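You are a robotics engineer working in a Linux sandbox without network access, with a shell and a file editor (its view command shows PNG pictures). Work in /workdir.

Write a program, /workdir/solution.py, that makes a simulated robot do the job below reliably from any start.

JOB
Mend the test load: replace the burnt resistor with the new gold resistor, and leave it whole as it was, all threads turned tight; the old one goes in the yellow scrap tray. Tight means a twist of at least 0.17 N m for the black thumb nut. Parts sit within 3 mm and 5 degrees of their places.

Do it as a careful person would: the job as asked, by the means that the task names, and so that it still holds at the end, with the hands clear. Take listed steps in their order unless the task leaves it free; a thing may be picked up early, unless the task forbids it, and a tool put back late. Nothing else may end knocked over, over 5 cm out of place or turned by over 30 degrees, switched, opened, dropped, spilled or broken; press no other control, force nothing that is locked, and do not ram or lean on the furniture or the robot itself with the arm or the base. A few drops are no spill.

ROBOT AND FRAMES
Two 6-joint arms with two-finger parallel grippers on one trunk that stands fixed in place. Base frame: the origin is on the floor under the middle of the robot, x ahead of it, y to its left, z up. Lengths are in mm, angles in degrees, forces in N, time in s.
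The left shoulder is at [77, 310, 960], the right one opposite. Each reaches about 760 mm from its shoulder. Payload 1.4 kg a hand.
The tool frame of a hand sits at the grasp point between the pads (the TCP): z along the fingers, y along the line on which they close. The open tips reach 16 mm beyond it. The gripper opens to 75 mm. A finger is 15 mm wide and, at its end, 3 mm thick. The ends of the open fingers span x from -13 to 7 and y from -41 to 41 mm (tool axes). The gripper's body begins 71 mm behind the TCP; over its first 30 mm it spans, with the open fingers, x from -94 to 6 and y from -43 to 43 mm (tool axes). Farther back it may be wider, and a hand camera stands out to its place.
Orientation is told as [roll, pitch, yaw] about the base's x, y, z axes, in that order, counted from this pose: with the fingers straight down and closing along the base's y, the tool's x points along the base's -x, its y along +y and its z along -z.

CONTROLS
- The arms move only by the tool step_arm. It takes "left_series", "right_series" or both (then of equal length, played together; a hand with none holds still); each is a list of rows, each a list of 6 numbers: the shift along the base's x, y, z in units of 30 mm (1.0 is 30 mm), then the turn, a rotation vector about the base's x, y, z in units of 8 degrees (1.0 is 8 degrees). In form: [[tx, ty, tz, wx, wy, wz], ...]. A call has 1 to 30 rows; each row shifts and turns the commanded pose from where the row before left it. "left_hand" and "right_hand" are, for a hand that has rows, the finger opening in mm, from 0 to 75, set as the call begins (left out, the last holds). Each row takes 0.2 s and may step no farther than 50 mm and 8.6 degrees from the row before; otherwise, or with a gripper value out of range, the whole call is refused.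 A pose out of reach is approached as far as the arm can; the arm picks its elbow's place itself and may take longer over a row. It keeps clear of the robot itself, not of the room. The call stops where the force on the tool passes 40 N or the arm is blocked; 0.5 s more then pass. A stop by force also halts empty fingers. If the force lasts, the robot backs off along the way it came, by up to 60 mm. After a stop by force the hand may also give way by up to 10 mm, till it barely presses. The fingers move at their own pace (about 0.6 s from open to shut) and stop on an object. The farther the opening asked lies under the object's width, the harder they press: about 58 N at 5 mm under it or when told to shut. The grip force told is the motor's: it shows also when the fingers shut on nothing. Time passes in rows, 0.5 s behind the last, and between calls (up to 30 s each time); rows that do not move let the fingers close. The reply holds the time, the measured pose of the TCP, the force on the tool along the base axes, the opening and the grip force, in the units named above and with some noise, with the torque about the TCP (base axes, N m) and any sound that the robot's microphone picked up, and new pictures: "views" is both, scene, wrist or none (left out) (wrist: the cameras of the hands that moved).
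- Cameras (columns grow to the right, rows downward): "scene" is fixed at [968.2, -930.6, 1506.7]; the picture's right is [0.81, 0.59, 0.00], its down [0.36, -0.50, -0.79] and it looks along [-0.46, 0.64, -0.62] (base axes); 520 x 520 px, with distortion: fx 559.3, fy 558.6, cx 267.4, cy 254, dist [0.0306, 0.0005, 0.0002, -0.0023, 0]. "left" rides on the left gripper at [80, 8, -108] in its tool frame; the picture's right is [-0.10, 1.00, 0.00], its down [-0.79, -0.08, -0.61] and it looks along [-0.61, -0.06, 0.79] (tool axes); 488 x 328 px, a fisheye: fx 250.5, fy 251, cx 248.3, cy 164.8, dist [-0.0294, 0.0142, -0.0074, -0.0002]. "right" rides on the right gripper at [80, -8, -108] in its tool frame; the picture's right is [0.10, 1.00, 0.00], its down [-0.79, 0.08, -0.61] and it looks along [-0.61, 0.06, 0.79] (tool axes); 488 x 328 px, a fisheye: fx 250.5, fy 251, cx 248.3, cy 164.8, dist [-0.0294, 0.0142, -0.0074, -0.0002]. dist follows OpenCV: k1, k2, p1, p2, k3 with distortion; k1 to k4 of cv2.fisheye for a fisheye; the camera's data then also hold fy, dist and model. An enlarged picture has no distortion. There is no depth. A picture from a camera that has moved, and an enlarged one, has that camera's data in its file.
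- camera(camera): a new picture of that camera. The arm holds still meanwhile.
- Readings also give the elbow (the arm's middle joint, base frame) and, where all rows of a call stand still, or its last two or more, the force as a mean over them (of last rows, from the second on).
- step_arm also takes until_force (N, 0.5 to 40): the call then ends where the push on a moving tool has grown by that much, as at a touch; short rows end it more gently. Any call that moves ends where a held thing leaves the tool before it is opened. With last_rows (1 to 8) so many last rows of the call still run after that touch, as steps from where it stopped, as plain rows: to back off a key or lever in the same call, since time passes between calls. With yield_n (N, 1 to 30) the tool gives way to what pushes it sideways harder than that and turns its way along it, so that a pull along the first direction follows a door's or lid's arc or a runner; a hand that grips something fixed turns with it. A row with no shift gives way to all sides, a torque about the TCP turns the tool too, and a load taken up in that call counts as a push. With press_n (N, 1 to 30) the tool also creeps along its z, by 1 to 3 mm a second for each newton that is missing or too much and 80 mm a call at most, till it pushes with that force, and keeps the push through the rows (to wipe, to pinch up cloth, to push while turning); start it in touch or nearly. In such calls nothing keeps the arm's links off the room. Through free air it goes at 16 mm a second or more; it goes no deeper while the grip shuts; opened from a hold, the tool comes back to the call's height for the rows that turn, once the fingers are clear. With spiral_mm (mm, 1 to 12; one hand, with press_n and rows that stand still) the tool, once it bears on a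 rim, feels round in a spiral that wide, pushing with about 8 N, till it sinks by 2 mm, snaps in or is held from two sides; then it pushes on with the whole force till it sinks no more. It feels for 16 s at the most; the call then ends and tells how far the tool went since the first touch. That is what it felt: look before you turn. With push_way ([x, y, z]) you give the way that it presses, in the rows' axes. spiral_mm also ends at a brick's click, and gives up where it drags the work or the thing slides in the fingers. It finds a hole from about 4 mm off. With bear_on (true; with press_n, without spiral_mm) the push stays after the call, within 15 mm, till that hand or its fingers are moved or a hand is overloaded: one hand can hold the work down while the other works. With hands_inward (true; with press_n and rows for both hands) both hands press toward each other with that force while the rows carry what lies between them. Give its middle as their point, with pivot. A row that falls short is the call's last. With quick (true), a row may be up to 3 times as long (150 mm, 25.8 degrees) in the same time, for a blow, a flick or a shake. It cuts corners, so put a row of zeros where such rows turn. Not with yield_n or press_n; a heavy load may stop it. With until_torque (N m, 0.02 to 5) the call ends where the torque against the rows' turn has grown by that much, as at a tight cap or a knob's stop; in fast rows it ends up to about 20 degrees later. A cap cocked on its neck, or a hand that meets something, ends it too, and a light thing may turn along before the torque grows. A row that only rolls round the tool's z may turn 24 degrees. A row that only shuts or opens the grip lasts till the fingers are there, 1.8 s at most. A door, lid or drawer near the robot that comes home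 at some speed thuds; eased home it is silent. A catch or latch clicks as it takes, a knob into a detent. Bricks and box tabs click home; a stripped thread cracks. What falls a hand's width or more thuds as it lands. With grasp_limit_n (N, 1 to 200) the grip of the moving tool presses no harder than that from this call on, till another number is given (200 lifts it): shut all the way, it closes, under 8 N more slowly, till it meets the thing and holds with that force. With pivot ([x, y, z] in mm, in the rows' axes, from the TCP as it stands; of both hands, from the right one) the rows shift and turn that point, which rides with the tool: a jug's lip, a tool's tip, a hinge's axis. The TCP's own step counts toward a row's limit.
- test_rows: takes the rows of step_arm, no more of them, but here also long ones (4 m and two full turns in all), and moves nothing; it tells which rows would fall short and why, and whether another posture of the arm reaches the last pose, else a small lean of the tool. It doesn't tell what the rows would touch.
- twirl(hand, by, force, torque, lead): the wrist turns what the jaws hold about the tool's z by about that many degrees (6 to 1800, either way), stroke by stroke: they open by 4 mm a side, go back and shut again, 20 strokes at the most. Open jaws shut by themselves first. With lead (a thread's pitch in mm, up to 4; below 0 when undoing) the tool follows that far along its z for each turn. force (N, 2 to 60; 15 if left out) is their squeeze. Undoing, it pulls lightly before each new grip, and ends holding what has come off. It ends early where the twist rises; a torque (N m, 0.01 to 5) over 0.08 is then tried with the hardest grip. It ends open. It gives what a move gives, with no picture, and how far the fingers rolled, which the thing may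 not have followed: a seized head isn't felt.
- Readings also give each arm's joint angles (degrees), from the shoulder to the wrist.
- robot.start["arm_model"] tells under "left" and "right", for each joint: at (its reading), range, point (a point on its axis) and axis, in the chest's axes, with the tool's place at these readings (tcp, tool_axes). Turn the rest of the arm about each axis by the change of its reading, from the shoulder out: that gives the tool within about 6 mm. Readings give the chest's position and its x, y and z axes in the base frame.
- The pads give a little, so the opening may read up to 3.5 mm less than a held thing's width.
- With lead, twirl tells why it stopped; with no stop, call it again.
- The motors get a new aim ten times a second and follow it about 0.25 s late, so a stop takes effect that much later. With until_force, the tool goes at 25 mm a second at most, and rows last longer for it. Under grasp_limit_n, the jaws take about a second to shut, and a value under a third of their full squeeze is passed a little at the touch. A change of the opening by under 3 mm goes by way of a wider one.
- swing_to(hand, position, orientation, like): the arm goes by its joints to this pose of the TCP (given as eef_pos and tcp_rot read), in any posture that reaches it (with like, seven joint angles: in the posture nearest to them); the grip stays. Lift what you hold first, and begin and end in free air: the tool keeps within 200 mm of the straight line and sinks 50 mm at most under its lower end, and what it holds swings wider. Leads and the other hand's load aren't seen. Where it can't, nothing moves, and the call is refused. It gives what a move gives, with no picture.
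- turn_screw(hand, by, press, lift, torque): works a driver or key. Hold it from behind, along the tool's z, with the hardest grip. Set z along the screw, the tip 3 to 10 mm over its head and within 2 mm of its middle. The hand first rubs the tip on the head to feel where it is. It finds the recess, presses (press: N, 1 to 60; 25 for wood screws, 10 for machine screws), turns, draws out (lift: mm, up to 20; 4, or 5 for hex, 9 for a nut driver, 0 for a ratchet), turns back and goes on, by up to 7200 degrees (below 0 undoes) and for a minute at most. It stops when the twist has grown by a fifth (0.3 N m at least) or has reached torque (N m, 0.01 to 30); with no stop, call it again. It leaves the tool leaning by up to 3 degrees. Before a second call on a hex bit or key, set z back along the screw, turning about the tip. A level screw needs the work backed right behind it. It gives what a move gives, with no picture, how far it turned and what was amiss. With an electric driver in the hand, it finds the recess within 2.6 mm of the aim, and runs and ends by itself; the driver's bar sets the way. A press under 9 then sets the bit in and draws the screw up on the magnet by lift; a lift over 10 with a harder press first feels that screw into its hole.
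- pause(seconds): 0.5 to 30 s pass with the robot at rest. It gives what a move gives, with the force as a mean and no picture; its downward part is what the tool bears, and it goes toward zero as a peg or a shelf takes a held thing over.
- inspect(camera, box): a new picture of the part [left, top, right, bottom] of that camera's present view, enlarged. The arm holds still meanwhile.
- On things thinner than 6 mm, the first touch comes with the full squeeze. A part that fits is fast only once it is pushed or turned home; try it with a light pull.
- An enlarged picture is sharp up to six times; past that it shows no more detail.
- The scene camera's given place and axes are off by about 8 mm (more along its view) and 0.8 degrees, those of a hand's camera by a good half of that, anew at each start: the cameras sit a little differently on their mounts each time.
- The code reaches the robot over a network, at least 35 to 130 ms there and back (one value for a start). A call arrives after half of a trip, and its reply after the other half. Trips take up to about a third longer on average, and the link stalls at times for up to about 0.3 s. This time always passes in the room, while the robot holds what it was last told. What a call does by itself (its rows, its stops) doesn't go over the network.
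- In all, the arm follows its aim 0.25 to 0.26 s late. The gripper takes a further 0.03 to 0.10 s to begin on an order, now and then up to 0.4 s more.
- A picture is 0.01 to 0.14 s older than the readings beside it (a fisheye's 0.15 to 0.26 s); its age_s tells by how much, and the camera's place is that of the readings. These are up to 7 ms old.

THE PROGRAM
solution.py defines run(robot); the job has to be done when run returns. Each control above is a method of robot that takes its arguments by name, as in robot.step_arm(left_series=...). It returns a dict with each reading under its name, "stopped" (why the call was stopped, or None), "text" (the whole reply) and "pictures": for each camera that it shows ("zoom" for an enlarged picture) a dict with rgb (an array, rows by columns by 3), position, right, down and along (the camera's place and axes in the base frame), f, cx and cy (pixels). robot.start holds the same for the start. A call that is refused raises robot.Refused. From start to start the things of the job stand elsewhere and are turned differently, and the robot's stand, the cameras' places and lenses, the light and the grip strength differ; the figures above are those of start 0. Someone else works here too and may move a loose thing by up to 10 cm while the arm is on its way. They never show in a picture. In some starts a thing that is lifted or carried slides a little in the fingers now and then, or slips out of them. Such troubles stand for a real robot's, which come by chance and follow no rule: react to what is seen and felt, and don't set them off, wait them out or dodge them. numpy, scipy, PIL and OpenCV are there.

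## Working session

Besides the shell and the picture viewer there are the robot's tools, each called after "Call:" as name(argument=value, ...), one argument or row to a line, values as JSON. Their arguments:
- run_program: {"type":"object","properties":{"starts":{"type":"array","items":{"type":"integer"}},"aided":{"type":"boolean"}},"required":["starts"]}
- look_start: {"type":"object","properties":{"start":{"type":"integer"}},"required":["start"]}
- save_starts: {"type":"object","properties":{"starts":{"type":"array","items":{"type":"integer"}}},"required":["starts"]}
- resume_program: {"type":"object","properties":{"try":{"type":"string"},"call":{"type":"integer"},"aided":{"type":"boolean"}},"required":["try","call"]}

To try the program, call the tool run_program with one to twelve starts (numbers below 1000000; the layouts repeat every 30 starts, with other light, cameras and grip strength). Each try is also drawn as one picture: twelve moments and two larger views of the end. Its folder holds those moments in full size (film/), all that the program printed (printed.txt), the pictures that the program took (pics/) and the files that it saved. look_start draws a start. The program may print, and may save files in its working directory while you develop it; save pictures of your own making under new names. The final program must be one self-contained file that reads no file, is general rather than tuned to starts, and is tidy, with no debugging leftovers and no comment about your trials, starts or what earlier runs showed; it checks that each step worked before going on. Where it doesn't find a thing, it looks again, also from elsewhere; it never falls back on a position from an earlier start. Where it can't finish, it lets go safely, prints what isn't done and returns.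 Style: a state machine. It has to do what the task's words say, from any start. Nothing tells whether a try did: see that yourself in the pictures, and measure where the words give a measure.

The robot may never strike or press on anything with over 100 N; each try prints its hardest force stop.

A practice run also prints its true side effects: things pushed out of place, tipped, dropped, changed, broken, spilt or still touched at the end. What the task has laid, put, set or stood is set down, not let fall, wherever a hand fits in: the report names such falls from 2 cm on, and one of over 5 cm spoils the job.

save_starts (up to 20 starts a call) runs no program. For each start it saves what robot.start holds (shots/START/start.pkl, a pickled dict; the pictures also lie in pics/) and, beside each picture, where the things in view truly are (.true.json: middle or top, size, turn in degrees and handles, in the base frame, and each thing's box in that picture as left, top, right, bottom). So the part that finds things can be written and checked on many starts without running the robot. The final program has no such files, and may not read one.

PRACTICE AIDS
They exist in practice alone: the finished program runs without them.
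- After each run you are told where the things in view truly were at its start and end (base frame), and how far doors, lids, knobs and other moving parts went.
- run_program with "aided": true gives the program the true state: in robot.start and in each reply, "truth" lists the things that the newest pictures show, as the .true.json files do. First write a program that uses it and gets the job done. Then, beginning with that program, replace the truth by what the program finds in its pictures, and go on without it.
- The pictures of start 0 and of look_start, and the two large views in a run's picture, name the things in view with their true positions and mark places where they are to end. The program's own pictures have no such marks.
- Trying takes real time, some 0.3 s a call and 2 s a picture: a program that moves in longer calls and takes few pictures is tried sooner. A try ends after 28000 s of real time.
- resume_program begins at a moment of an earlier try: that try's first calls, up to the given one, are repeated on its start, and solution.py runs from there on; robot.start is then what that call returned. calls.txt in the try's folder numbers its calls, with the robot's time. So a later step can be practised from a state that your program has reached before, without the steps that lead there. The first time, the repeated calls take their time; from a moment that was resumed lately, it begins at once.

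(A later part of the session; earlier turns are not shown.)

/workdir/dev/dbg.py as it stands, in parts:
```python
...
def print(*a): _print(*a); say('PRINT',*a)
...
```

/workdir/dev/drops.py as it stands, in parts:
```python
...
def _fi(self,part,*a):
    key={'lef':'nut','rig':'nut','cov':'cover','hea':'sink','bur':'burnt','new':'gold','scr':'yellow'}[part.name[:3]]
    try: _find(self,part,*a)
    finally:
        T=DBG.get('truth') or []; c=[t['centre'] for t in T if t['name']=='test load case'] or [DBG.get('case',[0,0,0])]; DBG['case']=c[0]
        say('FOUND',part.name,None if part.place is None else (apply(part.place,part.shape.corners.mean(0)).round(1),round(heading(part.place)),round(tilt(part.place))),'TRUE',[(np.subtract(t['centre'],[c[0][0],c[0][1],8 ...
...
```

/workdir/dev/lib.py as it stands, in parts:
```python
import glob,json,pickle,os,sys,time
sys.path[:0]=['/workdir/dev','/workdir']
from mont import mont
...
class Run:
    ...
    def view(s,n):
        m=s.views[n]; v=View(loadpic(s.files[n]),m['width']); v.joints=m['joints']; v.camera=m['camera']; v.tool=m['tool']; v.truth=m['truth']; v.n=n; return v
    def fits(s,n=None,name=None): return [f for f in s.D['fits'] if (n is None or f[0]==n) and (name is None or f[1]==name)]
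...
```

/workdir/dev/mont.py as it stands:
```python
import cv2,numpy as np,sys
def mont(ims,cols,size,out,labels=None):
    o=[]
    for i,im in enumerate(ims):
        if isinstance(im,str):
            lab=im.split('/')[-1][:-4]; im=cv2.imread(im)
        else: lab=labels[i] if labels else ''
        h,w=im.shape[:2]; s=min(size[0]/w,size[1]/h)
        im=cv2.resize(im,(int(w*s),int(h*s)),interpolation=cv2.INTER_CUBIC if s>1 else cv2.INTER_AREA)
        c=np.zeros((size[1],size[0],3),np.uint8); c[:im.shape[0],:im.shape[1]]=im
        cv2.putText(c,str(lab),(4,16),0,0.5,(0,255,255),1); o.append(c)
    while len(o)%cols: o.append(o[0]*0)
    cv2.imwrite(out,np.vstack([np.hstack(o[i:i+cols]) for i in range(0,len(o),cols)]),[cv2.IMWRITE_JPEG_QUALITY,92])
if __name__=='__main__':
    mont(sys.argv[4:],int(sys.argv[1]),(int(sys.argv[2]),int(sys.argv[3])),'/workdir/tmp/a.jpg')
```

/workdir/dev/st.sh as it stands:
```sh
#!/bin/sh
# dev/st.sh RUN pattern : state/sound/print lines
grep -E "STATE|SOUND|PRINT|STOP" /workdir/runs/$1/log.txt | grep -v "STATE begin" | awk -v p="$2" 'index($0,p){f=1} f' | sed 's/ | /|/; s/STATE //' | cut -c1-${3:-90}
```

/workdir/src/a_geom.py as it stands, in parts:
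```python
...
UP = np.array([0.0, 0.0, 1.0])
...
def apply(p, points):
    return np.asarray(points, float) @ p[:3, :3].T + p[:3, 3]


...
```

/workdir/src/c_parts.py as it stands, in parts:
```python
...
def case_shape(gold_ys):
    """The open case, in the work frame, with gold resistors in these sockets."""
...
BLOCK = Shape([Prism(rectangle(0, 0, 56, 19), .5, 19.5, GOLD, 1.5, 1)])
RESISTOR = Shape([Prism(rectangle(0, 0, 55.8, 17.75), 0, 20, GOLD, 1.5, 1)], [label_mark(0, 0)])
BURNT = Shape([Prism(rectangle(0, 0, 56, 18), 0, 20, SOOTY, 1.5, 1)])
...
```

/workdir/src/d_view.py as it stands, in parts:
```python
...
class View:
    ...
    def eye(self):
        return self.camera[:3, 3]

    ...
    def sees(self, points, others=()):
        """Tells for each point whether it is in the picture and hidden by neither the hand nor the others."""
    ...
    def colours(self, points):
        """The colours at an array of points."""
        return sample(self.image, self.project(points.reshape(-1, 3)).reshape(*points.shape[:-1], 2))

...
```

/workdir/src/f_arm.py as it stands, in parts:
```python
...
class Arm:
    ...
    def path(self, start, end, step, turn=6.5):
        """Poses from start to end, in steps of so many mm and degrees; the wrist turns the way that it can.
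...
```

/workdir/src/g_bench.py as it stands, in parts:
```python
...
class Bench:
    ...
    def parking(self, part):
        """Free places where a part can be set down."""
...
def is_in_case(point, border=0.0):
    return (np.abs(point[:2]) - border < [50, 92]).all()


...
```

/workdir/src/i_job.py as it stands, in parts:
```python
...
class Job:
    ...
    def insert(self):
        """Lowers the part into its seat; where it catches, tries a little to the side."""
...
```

View /workdir/tmp/a.jpg

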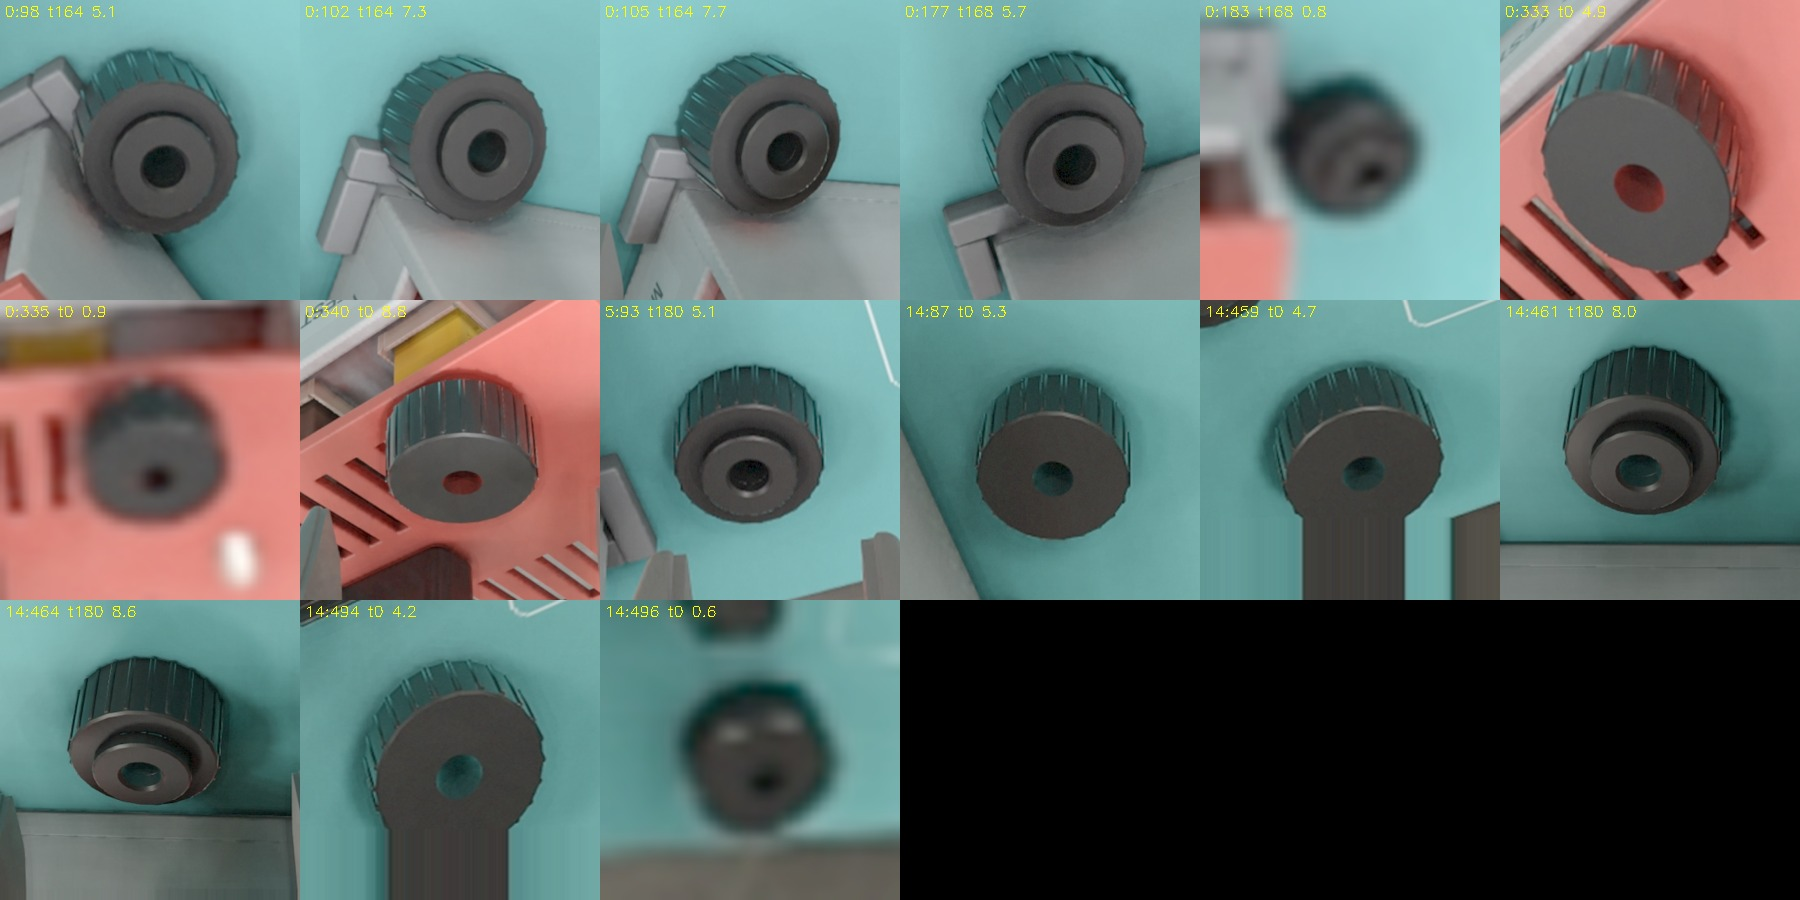

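```bash
cd /workdir; cat dev/an33.py; python - <<'E'
import sys; sys.path.insert(0,'/workdir/dev')
from lib import *
R=Run('016_start10')
for n in sorted(R.views):
    if n<315: continue
    fs=[f for f in R.fits(n) if f[1] in('BLOCK','RESISTOR')]
    if not fs: continue
    T=R.views[n]['truth']; c=[t['centre'] for t in T if t['name']=='test load case']; c=c[0] if c else c0; c0=c
    t=[(np.subtract(t['centre'],[c[0],c[1],800]),t['yaw'],t['tilt']) for t in T if 'gold' in t['name'] and t['centre'][2]!=826]
    f=fs[-1]; print(n,f[1][:3],apply(f[3],10*UP).round(),'x',f[3][:3,0].round(1),'z',f[3][:3,2].round(1),round(f[4],2),'w',round(R.views[n]['width']),t)
E
```

```text
import sys,re; sys.path.insert(0,'/workdir/dev')
from lib import *
d=sys.argv[1]; a,b=int(sys.argv[2]),int(sys.argv[3]); key=sys.argv[4]
D=pickle.load(open('/workdir/runs/'+d+'/dbg.pkl','rb'))
last=None
for v in D['views']:
    if a<=v['n']<=b and v['truth']:
        T={t['name']:t for t in v['truth']}
        s=[(t['name'][:14],t.get('centre'),t.get('yaw'),t.get('tilt')) for t in v['truth'] if key in t['name']]
        if s!=last: print(v['n'],s)
        last=s
315 RES [-30. -15.  57.] x [ 1.  -0.2  0.2] z [-0.3 -0.4  0.8] 0.41 w 14 [(array([-23., -16.,  37.]), 73.0, 165)]
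319 BLO [-19. -18.  31.] x [ 0.9 -0.3 -0.2] z [-0.3 -1.   0.1] 0.9 w 28 [(array([-23., -16.,  37.]), 73.0, 165)]
322 BLO [-18. -17.  33.] x [ 0.9 -0.3 -0.2] z [-0.3 -1.   0.1] 0.8 w 28 [(array([-23., -16.,  37.]), 73.0, 165)]
332 RES [-15. -21.  53.] x [ 1.  -0.3 -0.1] z [-0.3 -1.   0.1] 0.66 w 17 [(array([-23., -17.,  60.]), 73.0, 164)]
334 RES [-28. 193.  48.] x [0.9 0.3 0. ] z [ 0.3 -0.9 -0.3] 0.86 w 17 [(array([-38., 187.,  55.]), 109.0, 159)]
349 BLO [-38. 193.  15.] x [ 0.9  0.4 -0. ] z [ 0.4 -0.9 -0.4] 0.22 w 28 [(array([-40., 190.,  18.]), 112.0, 180)]
350 BLO [-36. 191.  13.] x [0.9 0.4 0. ] z [ 0.4 -0.9  0. ] 0.45 w 28 [(array([-40., 190.,  18.]), 112.0, 180)]
354 BLO [-41. 192.  20.] x [ 0.9  0.4 -0. ] z [ 0.4 -0.9  0. ] 0.95 w 72 [(array([-40., 190.,  18.]), 112.0, 180)]
357 BLO [-41. 193.  20.] x [ 0.9  0.4 -0. ] z [ 0.4 -0.9  0. ] 0.77 w 72 [(array([-40., 190.,  18.]), 112.0, 180)]
364 BLO [-34. 192.  12.] x [0.9 0.4 0. ] z [ 0.4 -0.9  0. ] 0.43 w 72 [(array([-40., 190.,  18.]), 112.0, 180)]
365 BLO [-40. 192.  19.] x [ 0.9  0.4 -0. ] z [ 0.4 -0.9  0.1] 0.69 w 72 [(array([-40., 190.,  18.]), 112.0, 180)]
369 BLO [-40. 191.  14.] x [ 0.9  0.4 -0. ] z [ 0.4 -0.9  0. ] 0.61 w 72 [(array([-40., 190.,  18.]), 112.0, 180)]
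372 BLO [-42. 192.  16.] x [0.9 0.4 0. ] z [ 0.4 -0.9  0. ] 0.5 w 72 [(array([-40., 190.,  18.]), 112.0, 180)]
379 BLO [-35. 192.  14.] x [0.9 0.4 0. ] z [ 0.4 -0.9  0. ] 0.75 w 72 [(array([-40., 190.,  18.]), 112.0, 180)]
383 BLO [-40. 191.  14.] x [ 0.9  0.4 -0. ] z [ 0.4 -0.9  0. ] 0.64 w 72 [(array([-40., 190.,  18.]), 112.0, 180)]
386 BLO [-41. 192.  16.] x [0.9 0.4 0. ] z [ 0.4 -0.9  0. ] 0.5 w 72 [(array([-40., 190.,  18.]), 112.0, 180)]
393 BLO [-33. 191.  11.] x [0.9 0.4 0. ] z [ 0.4 -0.9  0. ] 0.47 w 72 [(array([-40., 190.,  18.]), 112.0, 180)]
397 BLO [-38. 190.  17.] x [ 0.9  0.4 -0. ] z [ 0.4 -0.9  0. ] 0.55 w 72 [(array([-40., 190.,  18.]), 112.0, 180)]
400 BLO [-38. 189.  16.] x [ 0.9  0.4 -0. ] z [ 0.4 -0.9 -0. ] 0.41 w 72 [(array([-40., 190.,  18.]), 112.0, 180)]
401 BLO [-39. 190.  18.] x [ 0.9  0.4 -0. ] z [ 0.4 -0.9 -0.1] 0.78 w 72 [(array([-40., 190.,  18.]), 112.0, 180)]
412 RES [-36. 187.  40.] x [0.9 0.4 0. ] z [ 0.4 -0.9 -0. ] 0.94 w 55 [(array([-37., 188.,  40.]), 112.0, 180)]
414 RES [ 34. 200.  48.] x [-1.  0. -0.] z [0. 1. 0.] 0.94 w 55 [(array([ 34., 198.,  47.]), -90.0, 178)]
427 BLO [ 39. 197.  12.] x [-1.   0.  -0.2] z [ 0.  1. -0.] 0.78 w 72 [(array([ 34., 197.,  18.]), -90.0, 180)]
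431 BLO [ 39. 198.  14.] x [-1.  -0.  -0.1] z [-0.  1.  0.] 0.82 w 32 [(array([ 34., 197.,  18.]), -90.0, 180)]
434 BLO [ 39. 199.  15.] x [-1.  -0.  -0.1] z [-0.  1.  0.] 0.83 w 32 [(array([ 34., 197.,  18.]), -90.0, 180)]
446 RES [ 42. 196.  37.] x [-1.  0.  0.] z [ 0.  1. -0.] 0.5 w 17 [(array([ 37., 196.,  42.]), -90.0, 180)]
448 RES [-29. 198.  47.] x [-1. -0.  0.] z [-0.  1. -0.] 0.5 w 17 [(array([-34., 197.,  53.]), -89.0, 179)]
464 BLO [-26. 197.  13.] x [-1.  -0.  -0.1] z [-0.  1. -0.] 0.85 w 32 [(array([-32., 197.,  18.]), -90.0, 180)]
468 BLO [-26. 199.  12.] x [-1.  -0.  -0.2] z [ 0.  1. -0.] 0.86 w 32 [(array([-32., 197.,  18.]), -90.0, 180)]
471 BLO [-27. 199.  15.] x [-1.  -0.  -0.1] z [-0.  1.  0.] 0.8 w 32 [(array([-32., 197.,  18.]), -90.0, 180)]
481 RES [-25. 198.  38.] x [-1.   0.  -0.1] z [ 0.  1. -0.] 0.63 w 17 [(array([-30., 197.,  41.]), -90.0, 180)]
483 RES [-78. 176.  46.] x [-1.  0. -0.] z [ 0.  1. -0.] 0.64 w 17 [(array([-82., 175.,  51.]), -90.0, 172)]
498 BLO [-79. 175.  18.] x [-1.  0. -0.] z [0. 1. 0.] 0.65 w 32 [(array([-79., 175.,  18.]), -90.0, 180)]
502 BLO [-80. 175.  18.] x [-1.  0.  0.] z [0. 1. 0.] 0.89 w 72 [(array([-79., 175.,  18.]), -90.0, 180)]
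504 BLO [-78. 176.  17.] x [-1. -0. -0.] z [ 0. -1.  0.] 0.81 w 72 [(array([-79., 175.,  18.]), -90.0, 180)]
508 BLO [-80. 176.  15.] x [-1. -0.  0.] z [ 0. -1.  0.] 0.56 w 72 [(array([-79., 175.,  18.]), -90.0, 180)]
511 BLO [-80. 177.  13.] x [-1. -0.  0.] z [ 0. -1.  0.] 0.6 w 72 [(array([-79., 175.,  18.]), -90.0, 180)]
519 BLO [-78. 177.  17.] x [-1. -0. -0.] z [ 0. -1.  0.] 0.8 w 72 [(array([-79., 175.,  18.]), -90.0, 180)]
523 BLO [-81. 179.  18.] x [-1. -0.  0.] z [ 0. -1.  0.] 0.5 w 72 [(array([-79., 175.,  18.]), -90.0, 180)]
525 BLO [-80. 176.  19.] x [-1. -0.  0.] z [-0.  1.  0.] 0.49 w 72 [(array([-79., 175.,  18.]), -90.0, 180)]
529 BLO [-80. 175.  18.] x [-1. -0.  0.] z [-0.  1.  0.] 0.95 w 72 [(array([-79., 175.,  18.]), -90.0, 180)]
531 BLO [-79. 177.  17.] x [-1. -0. -0.] z [ 0. -1.  0.] 0.81 w 72 [(array([-79., 175.,  18.]), -90.0, 180)]
535 BLO [-82. 178.  18.] x [-1. -0.  0.] z [ 0. -1.  0.] 0.5 w 72 [(array([-79., 175.,  18.]), -90.0, 180)]
537 BLO [-79. 175.  18.] x [-1.  0.  0.] z [0. 1. 0.] 0.49 w 72 [(array([-79., 175.,  18.]), -90.0, 180)]
541 BLO [-80. 175.  18.] x [-1. -0.  0.] z [-0.  1.  0.] 0.88 w 72 [(array([-79., 175.,  18.]), -90.0, 180)]
543 BLO [-79. 176.  17.] x [-1. -0. -0.] z [ 0. -1.  0.] 0.81 w 72 [(array([-79., 175.,  18.]), -90.0, 180)]
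547 BLO [-81. 179.  17.] x [-1.  0.  0.] z [-0. -1. -0.] 0.56 w 72 [(array([-79., 175.,  18.]), -90.0, 180)]
549 BLO [-79. 176.  19.] x [-1.  0.  0.] z [0. 1. 0.] 0.5 w 72 [(array([-79., 175.,  18.]), -90.0, 180)]
553 BLO [-80. 175.  18.] x [-1. -0.  0.] z [-0.  1.  0.] 0.7 w 72 [(array([-79., 175.,  18.]), -90.0, 180)]
555 BLO [-79. 177.  17.] x [-1. -0. -0.] z [ 0. -1.  0.] 0.81 w 72 [(array([-79., 175.,  18.]), -90.0, 180)]
559 BLO [-82. 178.  18.] x [-1. -0.  0.] z [ 0. -1.  0.] 0.5 w 72 [(array([-79., 175.,  18.]), -90.0, 180)]
561 BLO [-80. 175.  19.] x [-1.  0.  0.] z [0. 1. 0.] 0.49 w 72 [(array([-79., 175.,  18.]), -90.0, 180)]
565 BLO [-80. 175.  18.] x [-1. -0.  0.] z [-0.  1.  0.] 0.51 w 72 [(array([-79., 175.,  18.]), -90.0, 180)]
567 BLO [-78. 176.  17.] x [-1. -0. -0.] z [ 0. -1.  0.] 0.81 w 72 [(array([-79., 175.,  18.]), -90.0, 180)]
571 BLO [-81. 179.  18.] x [-1. -0.  0.] z [ 0. -1.  0.] 0.5 w 72 [(array([-79., 175.,  18.]), -90.0, 180)]
573 BLO [-80. 176.  19.] x [-1. -0.  0.] z [-0.  1.  0.] 0.49 w 72 [(array([-79., 175.,  18.]), -90.0, 180)]
577 BLO [-80. 175.  18.] x [-1.  0.  0.] z [0. 1. 0.] 0.88 w 72 [(array([-79., 175.,  18.]), -90.0, 180)]
579 BLO [-78. 177.  17.] x [-1. -0. -0.] z [ 0. -1.  0.] 0.81 w 72 [(array([-79., 175.,  18.]), -90.0, 180)]
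583 BLO [-81. 178.  18.] x [-1. -0.  0.] z [ 0. -1.  0.] 0.5 w 72 [(array([-79., 175.,  18.]), -90.0, 180)]
```

```bash
cd /workdir; cat > /tmp/q.py <<'E'
import sys; sys.path.insert(0,'/workdir/dev')
from lib import *
for d in sorted(glob.glob('/workdir/runs/01[456]_start*'))[::2]:
    R=Run(os.path.basename(d)); out={}
    c0=None
    for n in sorted(R.views):
        if n<14 or R.views[n]['truth'] is None: continue
        T=R.views[n]['truth']; c=[t['centre'] for t in T if t['name']=='test load case']; c0=c[0] if c else c0
        if c0 is None or 'zoom' in R.files[n]: continue
        v=R.view(n)
        if v.fisheye is None: continue
        g=np.stack(np.meshgrid(np.arange(-130,130,8.),np.arange(-300,500,8.),[0]),-1).reshape(-1,3); off=(np.abs(g[:,:2]-[-10,0])-[85,235]).max(1)>25
        g=g[off]; g=g[v.sees(g,[(case_shape(()),np.eye(4))])]
        if len(g)<50: continue
        col=v.colours(g[:,None])[:,0,:3]; tab=np.median(col,0); out.setdefault('table',[]).append(np.r_[tab,np.percentile(col[:,1]/tab[1],[15,85])*100])
        for t in T:
            k=[k for k in('nut','sink','burnt') if k in t['name']]
            if not k or 'centre' not in t: continue
            p=np.subtract(t['centre'],[c0[0],c0[1],800]).astype(float)
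            if is_in_case(p) or not v.sees(p[None])[0]: continue
            q=p+np.stack(np.meshgrid(*[np.linspace(-5,5,5)]*3),-1).reshape(-1,3)
            out.setdefault(k[0],[]).append(np.median(v.colours(q[:,None])[:,0,:3],0)/tab*100)
    print(os.path.basename(d)[2:],*[f'{k} {np.median(a,0).round().astype(int)} max {np.max(a,0)[1]:.0f}' for k,a in out.items()])
E
python /tmp/q.py
```

```text
4_start0 table [ 83  81  74  86 119] max 86 nut [25 26 28] max 34 sink [38 45 49] max 47 burnt [93 83 69] max 85
4_start10 table [ 87  80  71  82 122] max 92 nut [26 27 29] max 37 sink [21 35 37] max 39 burnt [89 81 65] max 83
4_start22 table [ 77  75  71  86 120] max 77 nut [39 43 46] max 86 sink [34 35 38] max 36 burnt [69 56 35] max 70
4_start25 table [ 75  71  63  87 118] max 78 nut [30 33 35] max 44 sink [21 27 28] max 43 burnt [60 47 27] max 70
4_start3 table [ 62  55  48  84 123] max 65 nut [31 31 31] max 45 sink [30 39 43] max 39 burnt [86 72 59] max 73
4_start7 table [ 83  77  67  84 120] max 88 nut [37 40 42] max 50 sink [28 40 42] max 40 burnt [89 78 61] max 78
5_start0 table [ 80  78  72  87 118] max 84 nut [25 27 28] max 35
5_start10 table [ 83  79  71  86 122] max 86 nut [29 29 30] max 38
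5_start16 table [ 95  89  84  83 121] max 98 nut [28 30 33] max 41 sink [28 39 42] max 42 burnt [58 46 27] max 48
5_start24 table [ 66  60  51  83 121] max 72 nut [27 28 29] max 33
5_start4 table [ 85  76  65  81 129] max 83 nut [26 28 31] max 47 sink [24 34 37] max 48 burnt [65 53 40] max 68
5_start8 table [ 65  62  56  85 118] max 72 nut [47 49 53] max 106 burnt [91 76 60] max 106
6_start0 table [ 78  76  70  87 117] max 87 nut [28 29 31] max 35
6_start14 table [ 52  49  41  80 124] max 53 nut [30 32 34] max 65 burnt [91 77 63] max 96
6_start18 table [ 61  59  52  83 120] max 67 nut [29 30 33] max 39 sink [34 37 37] max 40 burnt [97 85 68] max 90
6_start22 table [ 72  70  66  82 126] max 82 nut [39 41 44] max 59 burnt [91 79 64] max 86 sink [32 33 36] max 40
6_start29 table [ 85  81  77  81 121] max 90 nut [35 37 39] max 51 sink [37 41 43] max 69 burnt [104  93  79] max 96
6_start5 table [ 63  59  54  86 118] max 70 nut [25 27 29] max 33
```

```bash
cd /workdir; dev/st.sh 016_start29 "[549 " 70 | awk '{$1=$1};1' | cut -d'|' -f1 | tr '\n' ' ' | cut -c1-1500; echo; grep -E "fit SINK" runs/016_start29/log.txt | tail -12 | cut -c1-130; cat dev/mock.py
```

```text
[992 1404.7]   fit SINK [-84.18 397.13   3.3 ] [ 0.5  -0.01  0.25] d [-0.31 -0.82  0.66] sup 0.52 147
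[1002 1416.2]   fit SINK [-81.97 394.95  25.12] [-0.18  0.21 -0.51] d [-0.   -0.47 -0.3 ] sup 0.56 144
[1004 1420.9]   fit SINK [ -0.61 278.24  28.98] [ -0.11  -0.16 -90.44] d [0.05 0.05 0.24] sup 0.6 154
[1016 1434.0]   fit SINK [  2.04 280.93   3.63] [  0.35   0.37 -89.93] d [-1.11  1.04  0.97] sup 0.63 214
[1020 1440.1]   fit SINK [  2.68 280.59   1.58] [  0.36   0.1  -90.24] d [ 0.63 -0.29 -2.05] sup 0.52 127
[1023 1443.6]   fit SINK [  2.18 280.8    1.31] [ -0.57   0.09 -90.4 ] d [-0.48  0.24 -0.27] sup 0.62 159
[1033 1455.3]   fit SINK [  3.12 280.7   24.22] [  0.46  -0.18 -90.29] d [0.51 0.58 1.54] sup 0.56 142
[1035 1460.1]   fit SINK [-84.68 395.91  29.14] [-0.26 -0.07  0.25] d [ 0.05 -0.06 -0.3 ] sup 0.52 151
[1046 1472.7]   fit SINK [-81.02 395.71   1.74] [ 0.59 -1.17  0.08] d [ 1.93 -0.59 -1.66] sup 0.63 207
[1050 1481.9]   fit SINK [-83.6  396.2    1.84] [-0.86 -0.59  0.17] d [-2.45  0.56  0.1 ] sup 0.55 110
[1053 1485.3]   fit SINK [-83.65 396.99   2.37] [ 0.15 -0.85  0.23] d [0.01 0.7  0.54] sup 0.49 147
[1063 1497.1]   fit SINK [-81.59 394.79  24.98] [-0.21 -0.13 -0.4 ] d [ 0.53 -1.09  0.16] sup 0.54 146
"""kinematic mock with oracle fits: checks logic, reach and clearances"""
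import sys; sys.path.insert(0,'/workdir/dev')
from lib import *
import lib, tab, traceback
rng=np.random.default_rng(0)
class Ob:
    def __init__(s,name,shape,place,col): s.name,s.shape,s.place,s.col=name,shape,place,np.array(col,float); s.fixed=None; s.turns=0
class Mock:
    class Refused(Exception): pass
    def __init__(s,n,verbose=False):
        s.start=pickle.load(open(f'/workdir/shots/{n}/start.pkl','rb')); T=tab.truth(n); s.verbose=verbose
        c=np.array([t for t in T if t['name']=='red vented cover'][0]['centre']); s.W=W=flat(c[0],c[1],800)
        g=[t for t in T if t['name']=='gold resistor' and t['centre'][2]!=826][0]; y=[t for t in T if t['name']=='yellow scrap tray']
        R=rot([0,0,g['yaw']+90])
        if g['tilt']>45: R=R@rot([90*(1 if n%4 else -1),0,0])
        elif g['tilt']:
            out=np.array([-1,0,0]) if g['centre'][0]-c[0]<-60 else np.array([1,0,0]) if g['centre'][0]-c[0]>60 else np.array([0,1,0])
            R=rot(np.cross(UP,out)*g['tilt'])@R
        G,K=(220,170,40),(30,30,30)
        s.obs=[Ob('nutL',NUT,W@flat(0,72,55),K),Ob('nutR',NUT,W@flat(0,-72,55),K),Ob('cover',COVER,W@flat(0,0,52),(210,70,60)),Ob('sink',SINK,W@flat(0,0,36),K),
               Ob('burnt',BURNT,W@flat(0,0,16),(60,48,35)),Ob('spare',RESISTOR,pose(np.array(g['centre'])-10*R[:,2],R),G),
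               Ob('tray',Shape(TRAY.solids+[Prism(rectangle(0,0,120,90),0,4)]),flat(*y[0]['centre'][:2],808,y[0]['yaw']+90) if y else W@flat(0,-175,8),(230,200,30))]
        s.O={o.name:o for o in s.obs}
        for k in('nutL','nutR'): s.O[k].fixed='thread'
        s.O['burnt'].fixed='snap'
        s.static=[Ob('case',case_shape(()),W,(150,150,155)),Ob('board',BOARD,W,(80,170,165))]+[Ob('gold',RESISTOR,W@flat(0,y,16),G) for y in(-42,42)]
        s.ch={k:Chain(s.start,k) for k in('left','right')}; s.cmd={k:s.ch[k].tool.copy() for k in s.ch}; s.tool=dict(s.cmd); s.q={k:s.ch[k].zero.copy() for k in s.ch}
        s.mount=inverse(s.ch['left'].tool)@camera_pose(s.start['pictures']['left']); s.w=75.; s.heard=None; s.held=None; s.t=0; s.n=0; s.pics=0; s.mz=0; s.bad=set(); s.mingap=(99,'')
        s.lens=View(s.start['pictures']['left'],0)
    def reply(s,**k):
        s.n+=1; r=dict(stopped=None,text='',clock=s.t,heard=s.heard,**k); s.heard=None
        for a in s.ch:
            T=s.tool[a]; y,l,ro=hand_angles(T); q=np.zeros(7); q[MOVING_JOINTS]=s.q[a]
            r.update({a+'_eef_pos':T[:3,3],a+'_tcp_rot':[ro,-l,y],a+'_joint angles':q,a+'_width':s.w,a+'_grip_force':20*(s.held is not None),a+'_wrist_force':[0,0,0],a+'_moment':[0,0,s.mz]})
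        return r
    def support(s,o,P):
        L=inverse(s.W)@P; x,y=L[:2,3]
        if abs(x)<3 and o.name.startswith('nut') and abs(abs(y)-72)<3: return 861
        if abs(x)<3 and abs(y)<3: return 800+{'cover':52,'sink':36,'spare':16,'burnt':16}[o.name]
        if (abs((inverse(s.O['tray'].place)@P)[:2,3])<[57,42]).all(): return s.O['tray'].place[2,3]+4
        return 808 if abs(x+10)<85 and abs(y)<235 else 800
    def step_arm(s,left_series=None,right_series=None,left_hand=None,quick=False,grasp_limit_n=None):
        a='left' if left_series else 'right'; rows=np.array(left_series or right_series)*np.repeat([30,8],3)
        assert len(rows)<=30
        if grasp_limit_n: s.lim=grasp_limit_n
        for r in rows:
            if length(r[:3])>50*(3 if quick else 1) or length(r[3:])>8.6*(3 if quick else 1): raise Exception(f'row too long {r}')
        if left_hand is not None:
            if left_hand>0 and s.held:
                o=s.held; s.held=None
                if not o.fixed:
                    p=Part('',o.shape,0,0); p.place=o.place; up=resting(p)[:3,2]; m=apply(o.place,o.shape.corners.mean(0)); ax=np.cross(up,UP)
                    if length(ax)>1e-6: o.place=about(m,unit(ax)*np.degrees(np.arcsin(length(ax))))@o.place
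                    fall=apply(o.place,o.shape.corners)[:,2].min()-s.support(o,o.place); o.place=raised(o.place,-fall)
                    if fall>3: s.bad.add(f'fall {o.name} {fall:.0f}')
            if left_hand>0 or not s.held: s.w=left_hand
            if left_hand==0 and not s.held:
                T=s.tool['left']; g=apply(T,GRIP_POINT); o=min(s.obs[:6],key=lambda o:o.shape.gaps(apply(inverse(o.place),[g]))[0])
                if o.shape.gaps(apply(inverse(o.place),[g]))[0]<0:
                    if o.name=='spare' and not o.fixed: o.place=about(g,wrap(hand_angles(T)[0]-heading(o.place),90)*UP*(tilt(o.place)>45 or abs(wrap(hand_angles(T)[0]-heading(o.place),90))>12))@o.place
                    s.held=o; s.rel=inverse(T)@o.place; s.w=np.ptp(apply(s.rel,o.shape.solids[-1].corners)[:,1])
        for r in rows:
            s.t+=.2; old=s.tool[a]; s.cmd[a]=moved(s.cmd[a],r); qc=s.ch[a].solve(s.cmd[a],s.q[a]); T=s.ch[a].place(np.clip(s.q[a],qc-JOINT_DRAG*.9,qc+JOINT_DRAG*.9)); o=s.held if a=='left' else None
            if o:
                P=T@s.rel
                if o.fixed=='thread':
                    d=wrap(heading(T)-heading(old)); s.mz=0
                    o.turns+=d/360
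                    if o.turns<0: s.mz=min(-o.turns*360*.0155,.9); o.turns=max(o.turns,-(.03 if s.lim<20 else .2))
                    z=855+np.clip(o.turns,0,6); side=length(P[:2,3]-o.place[:2,3])
                    if side>2.5: s.bad.add(f'nut pushed {side:.0f}')
                    o.place=flat(*o.place[:2,3],z)
                    if o.turns>6: o.fixed=None
                    else: T=raised(T,z-P[2,3])
                elif o.fixed=='snap':
                    if P[2,3]-816>3: o.fixed=None; s.heard='pop'
                    else: T=raised(T,816-P[2,3])
                if not o.fixed:
                    d=s.support(o,P)-apply(P,o.shape.corners)[:,2].min()
                    if d>0 and (d<25 and not(o.name=='spare' and s.support(o,P)==808 and tilt(P)>8 and tilt(P)<18)): T=raised(T,d)
                    o.place=T@s.rel
                    if o.name.startswith('nut') and s.support(o,P)==861 and d>-.1 and wrap(heading(T)-heading(old))<-2: o.fixed='thread'; o.turns=6
                    if o.name=='spare' and s.support(o,P)==816 and d>2: o.fixed='snap'; s.heard='snap'
            q=s.ch[a].solve(T,s.q[a]); assert q is not None
            if (q<s.ch[a].limits[:,0]).any() or (q>s.ch[a].limits[:,1]).any(): s.bad.add('limit '+a)
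            s.q[a]=q; s.tool[a]=T
            if a=='left':
                pts=apply(T,hand_probes(round(s.w))); pts=pts[pts[:,2]<900]
                if len(pts):
                    for b in s.obs+s.static:
                        if b is s.held: continue
                        g=b.shape.gaps(apply(inverse(b.place),pts)).min()
                        if g<s.mingap[0]: s.mingap=(round(g,1),b.name,s.n)
                    if pts[:,2].min()<800: s.bad.add('table')
        s.t+=.6
        return s.reply()
    def render(s,pic,size):
        C=s.tool['left']@s.mount; pic=dict(pic,position=C[:3,3],right=C[:3,0],down=C[:3,1],along=C[:3,2],rgb=np.zeros((*size,3),np.uint8))
        v=View(pic,s.w); v.camera=C; px=np.stack(np.meshgrid(np.arange(size[1]),np.arange(size[0])),-1).reshape(-1,2)
        G=v.on_plane(px,800); D=G-v.eye; t=np.ones(len(px)); col=np.tile([90.,86,80],(len(px),1))
        for o in s.obs+s.static:
            back=inverse(o.place); e=apply(back,v.eye)
            for so in o.shape.solids:
                u=v.project(apply(o.place,Shape([so]).probes(30))); I=np.flatnonzero(((px>=u.min(0)-3)&(px<=u.max(0)+3)).all(1))
                d=D[I]@back[:3,:3].T; rate=d@so.planes[:,:3].T; out=so.planes[:,:3]@e+so.planes[:,3]; cr=-out/np.where(abs(rate)<1e-9,1e-9,rate)
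                en=np.where(rate<0,cr,0).max(1); le=np.where(rate>=0,cr,9).min(1); hit=(en<le)&(en<t[I]); J=I[hit]; t[J]=en[hit]; col[J]=o.col
                if o.shape is RESISTOR:
                    p=e+d[hit]*en[hit,None]; ink=(p[:,2]>19.9)&(abs(p[:,1])<4)&(np.sin(p[:,0]*.6+(p[:,0]/14)**2+p[:,1]*.3)>.3)&(p[:,0]<12); col[J[ink]]*=.3
        pic['rgb']=col.reshape(*size,3).astype(np.uint8); s.pics+=1; return pic
    def camera(s,camera): return s.reply(pictures={camera:s.render(s.start['pictures']['left'],(328,488))})
    def inspect(s,camera,box):
        l=s.lens; assert box[2]>box[0] and box[3]>box[1] and min(box)>=0
        u=(np.array([[box[0],box[1]],[box[2],box[3]],[box[0],box[3]],[box[2],box[1]]])-l.centre)/l.focal; r=np.hypot(*u.T)[:,None]+1e-9; u=u/r*np.tan(np.minimum(r,1.1))
        f=200/np.ptp(u,axis=0).max(); return s.reply(pictures={'zoom':s.render(dict(f=f,cx=-u[:,0].min()*f,cy=-u[:,1].min()*f),tuple((np.ptp(u,axis=0)*f+1).astype(int)[::-1]))})
def oracle(self,shape,guess,spread,others=(),search=0,turn=0,reach=1.5):
    M=lib.M; info=np.diag([100.]*6)
    if not shape.solids: return Fit(np.eye(4),1.,50,info)
    toV=self.camera@inverse(M.tool['left']@M.mount)
    if shape is STUD: return Fit(guess,.9,20,info)
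    if len(shape.solids)>8: cands=[M.W]
    else: cands=[o.place for o in M.obs if o.shape is shape or (shape is BLOCK and o.name=='spare') or (shape is TRAY_OUTLINE and o.name=='tray')]
    out=[]
    for P in cands:
        P=toV@P
        if shape is NUT: alts=[P@flat(0,0,0,heading(guess)-heading(P))]
        elif shape is BLOCK: alts=[rolled(P,a,b) for a in(0,90,180,270) for b in(0,180)]
        else: alts=[P,P@flat(0,0,0,180)]
        out+=alts
    P=min(out,key=lambda P:length(difference(guess,P)))
    d=difference(guess,P); n=len(self.visible_edges(shape,P,others))
    if length(d[:3])>search+reach+12 or length(d[3:])>30: return Fit(guess,0.,0,info*0)
    return Fit(moved(P,rng.normal(0,1,6)*.05),.9,n,info)
View.fit=oracle
def one(n,verbose):
    M=lib.M=Mock(n); t0=time.time(); job=Job(M); trace=[]
    orig=job.finish
    for name in [k for k,f in vars(Job).items() if callable(f) and k in('approach','carry','let_go','recover','tighten')]:
        def w(f=getattr(job,name),name=name):
            r=f()
            if name=='carry': trace.append(f"{job.part.name[:5]}>{job.goal[:2,3].round().astype(int)}{heading(job.goal):.0f}/{hand_angles(job.goal@inverse(job.part.hold))[:2].round().astype(int)}")
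            if name=='tighten': trace.append(f'swing{job.swing.high-job.swing.low:.0f}' if job.swing else '')
            if verbose: print(name,M.n,job.agenda[0].words)
            return r
        setattr(job,name,w)
    try: job.run()
    except Exception: traceback.print_exc()
    L={o.name:inverse(M.W)@o.place for o in M.obs}
    print(n,'calls',M.n,'pics',M.pics,'t',round(M.t),'cpu',round(time.time()-t0),M.bad,M.mingap,'spare',L['spare'][:3,3].round(1),round(heading(L['spare'])),'nuts',[round(M.O[k].turns,2) for k in('nutL','nutR')]); print('   ',' '.join(trace),flush=True)
if __name__=='__main__':
    for n in sys.argv[1:]:
        if n!='v': one(int(n),'v' in sys.argv)
```

```bash
cd /workdir; cp -r src old/src_ctx11; cat dev/ed.py; cat dev/mall.sh; cat dev/mk.sh
```

```text
def sub(f,a,b,n=1):
    f={'a':'src/a_geom.py','b':'src/b_shapes.py','c':'src/c_parts.py','d':'src/d_view.py','e':'src/e_chain.py','f':'src/f_arm.py','g':'src/g_bench.py','h':'src/h_swing.py','i':'src/i_job.py'}.get(f,f)
    s=open(f).read(); assert s.count(a)>=1,(f,a); assert n==0 or s.count(a)==n,(f,a,s.count(a)); open(f,'w').write(s.replace(a,b))
def block(f,a,b,new):
    f={'a':'src/a_geom.py','b':'src/b_shapes.py','c':'src/c_parts.py','d':'src/d_view.py','e':'src/e_chain.py','f':'src/f_arm.py','g':'src/g_bench.py','h':'src/h_swing.py','i':'src/i_job.py'}.get(f,f)
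    s=open(f).read(); assert s.count(a)==1,(a,s.count(a)); i=s.index(a); j=s.index(b,i) if b else len(s); open(f,'w').write(s[:i]+new+s[j:])
#!/bin/sh
cd /workdir; mkdir -p tmp/m; echo "$@" | tr ' ' '\n' | OMP_NUM_THREADS=1 xargs -P2 -I{} sh -c 'timeout 900 python dev/mock.py {} > tmp/m/{}.txt 2>&1'; for n in "$@"; do tail -n 12 tmp/m/$n.txt | cut -c1-420; done
#!/bin/sh
cd /workdir; cat src/[a-z]_*.py dev/dbg.py > solution.py; python -c "import ast;ast.parse(open('solution.py').read())"
```

```bash
cd /workdir; ls; wc -l src/*.py
```

```text
dev
old
pics
runs
shots
solution.py
src
start0
tab.py
tmp
   88 src/a_geom.py
  129 src/b_shapes.py
   54 src/c_parts.py
  163 src/d_view.py
  146 src/e_chain.py
  199 src/f_arm.py
  460 src/g_bench.py
   89 src/h_swing.py
  474 src/i_job.py
 1802 total
```

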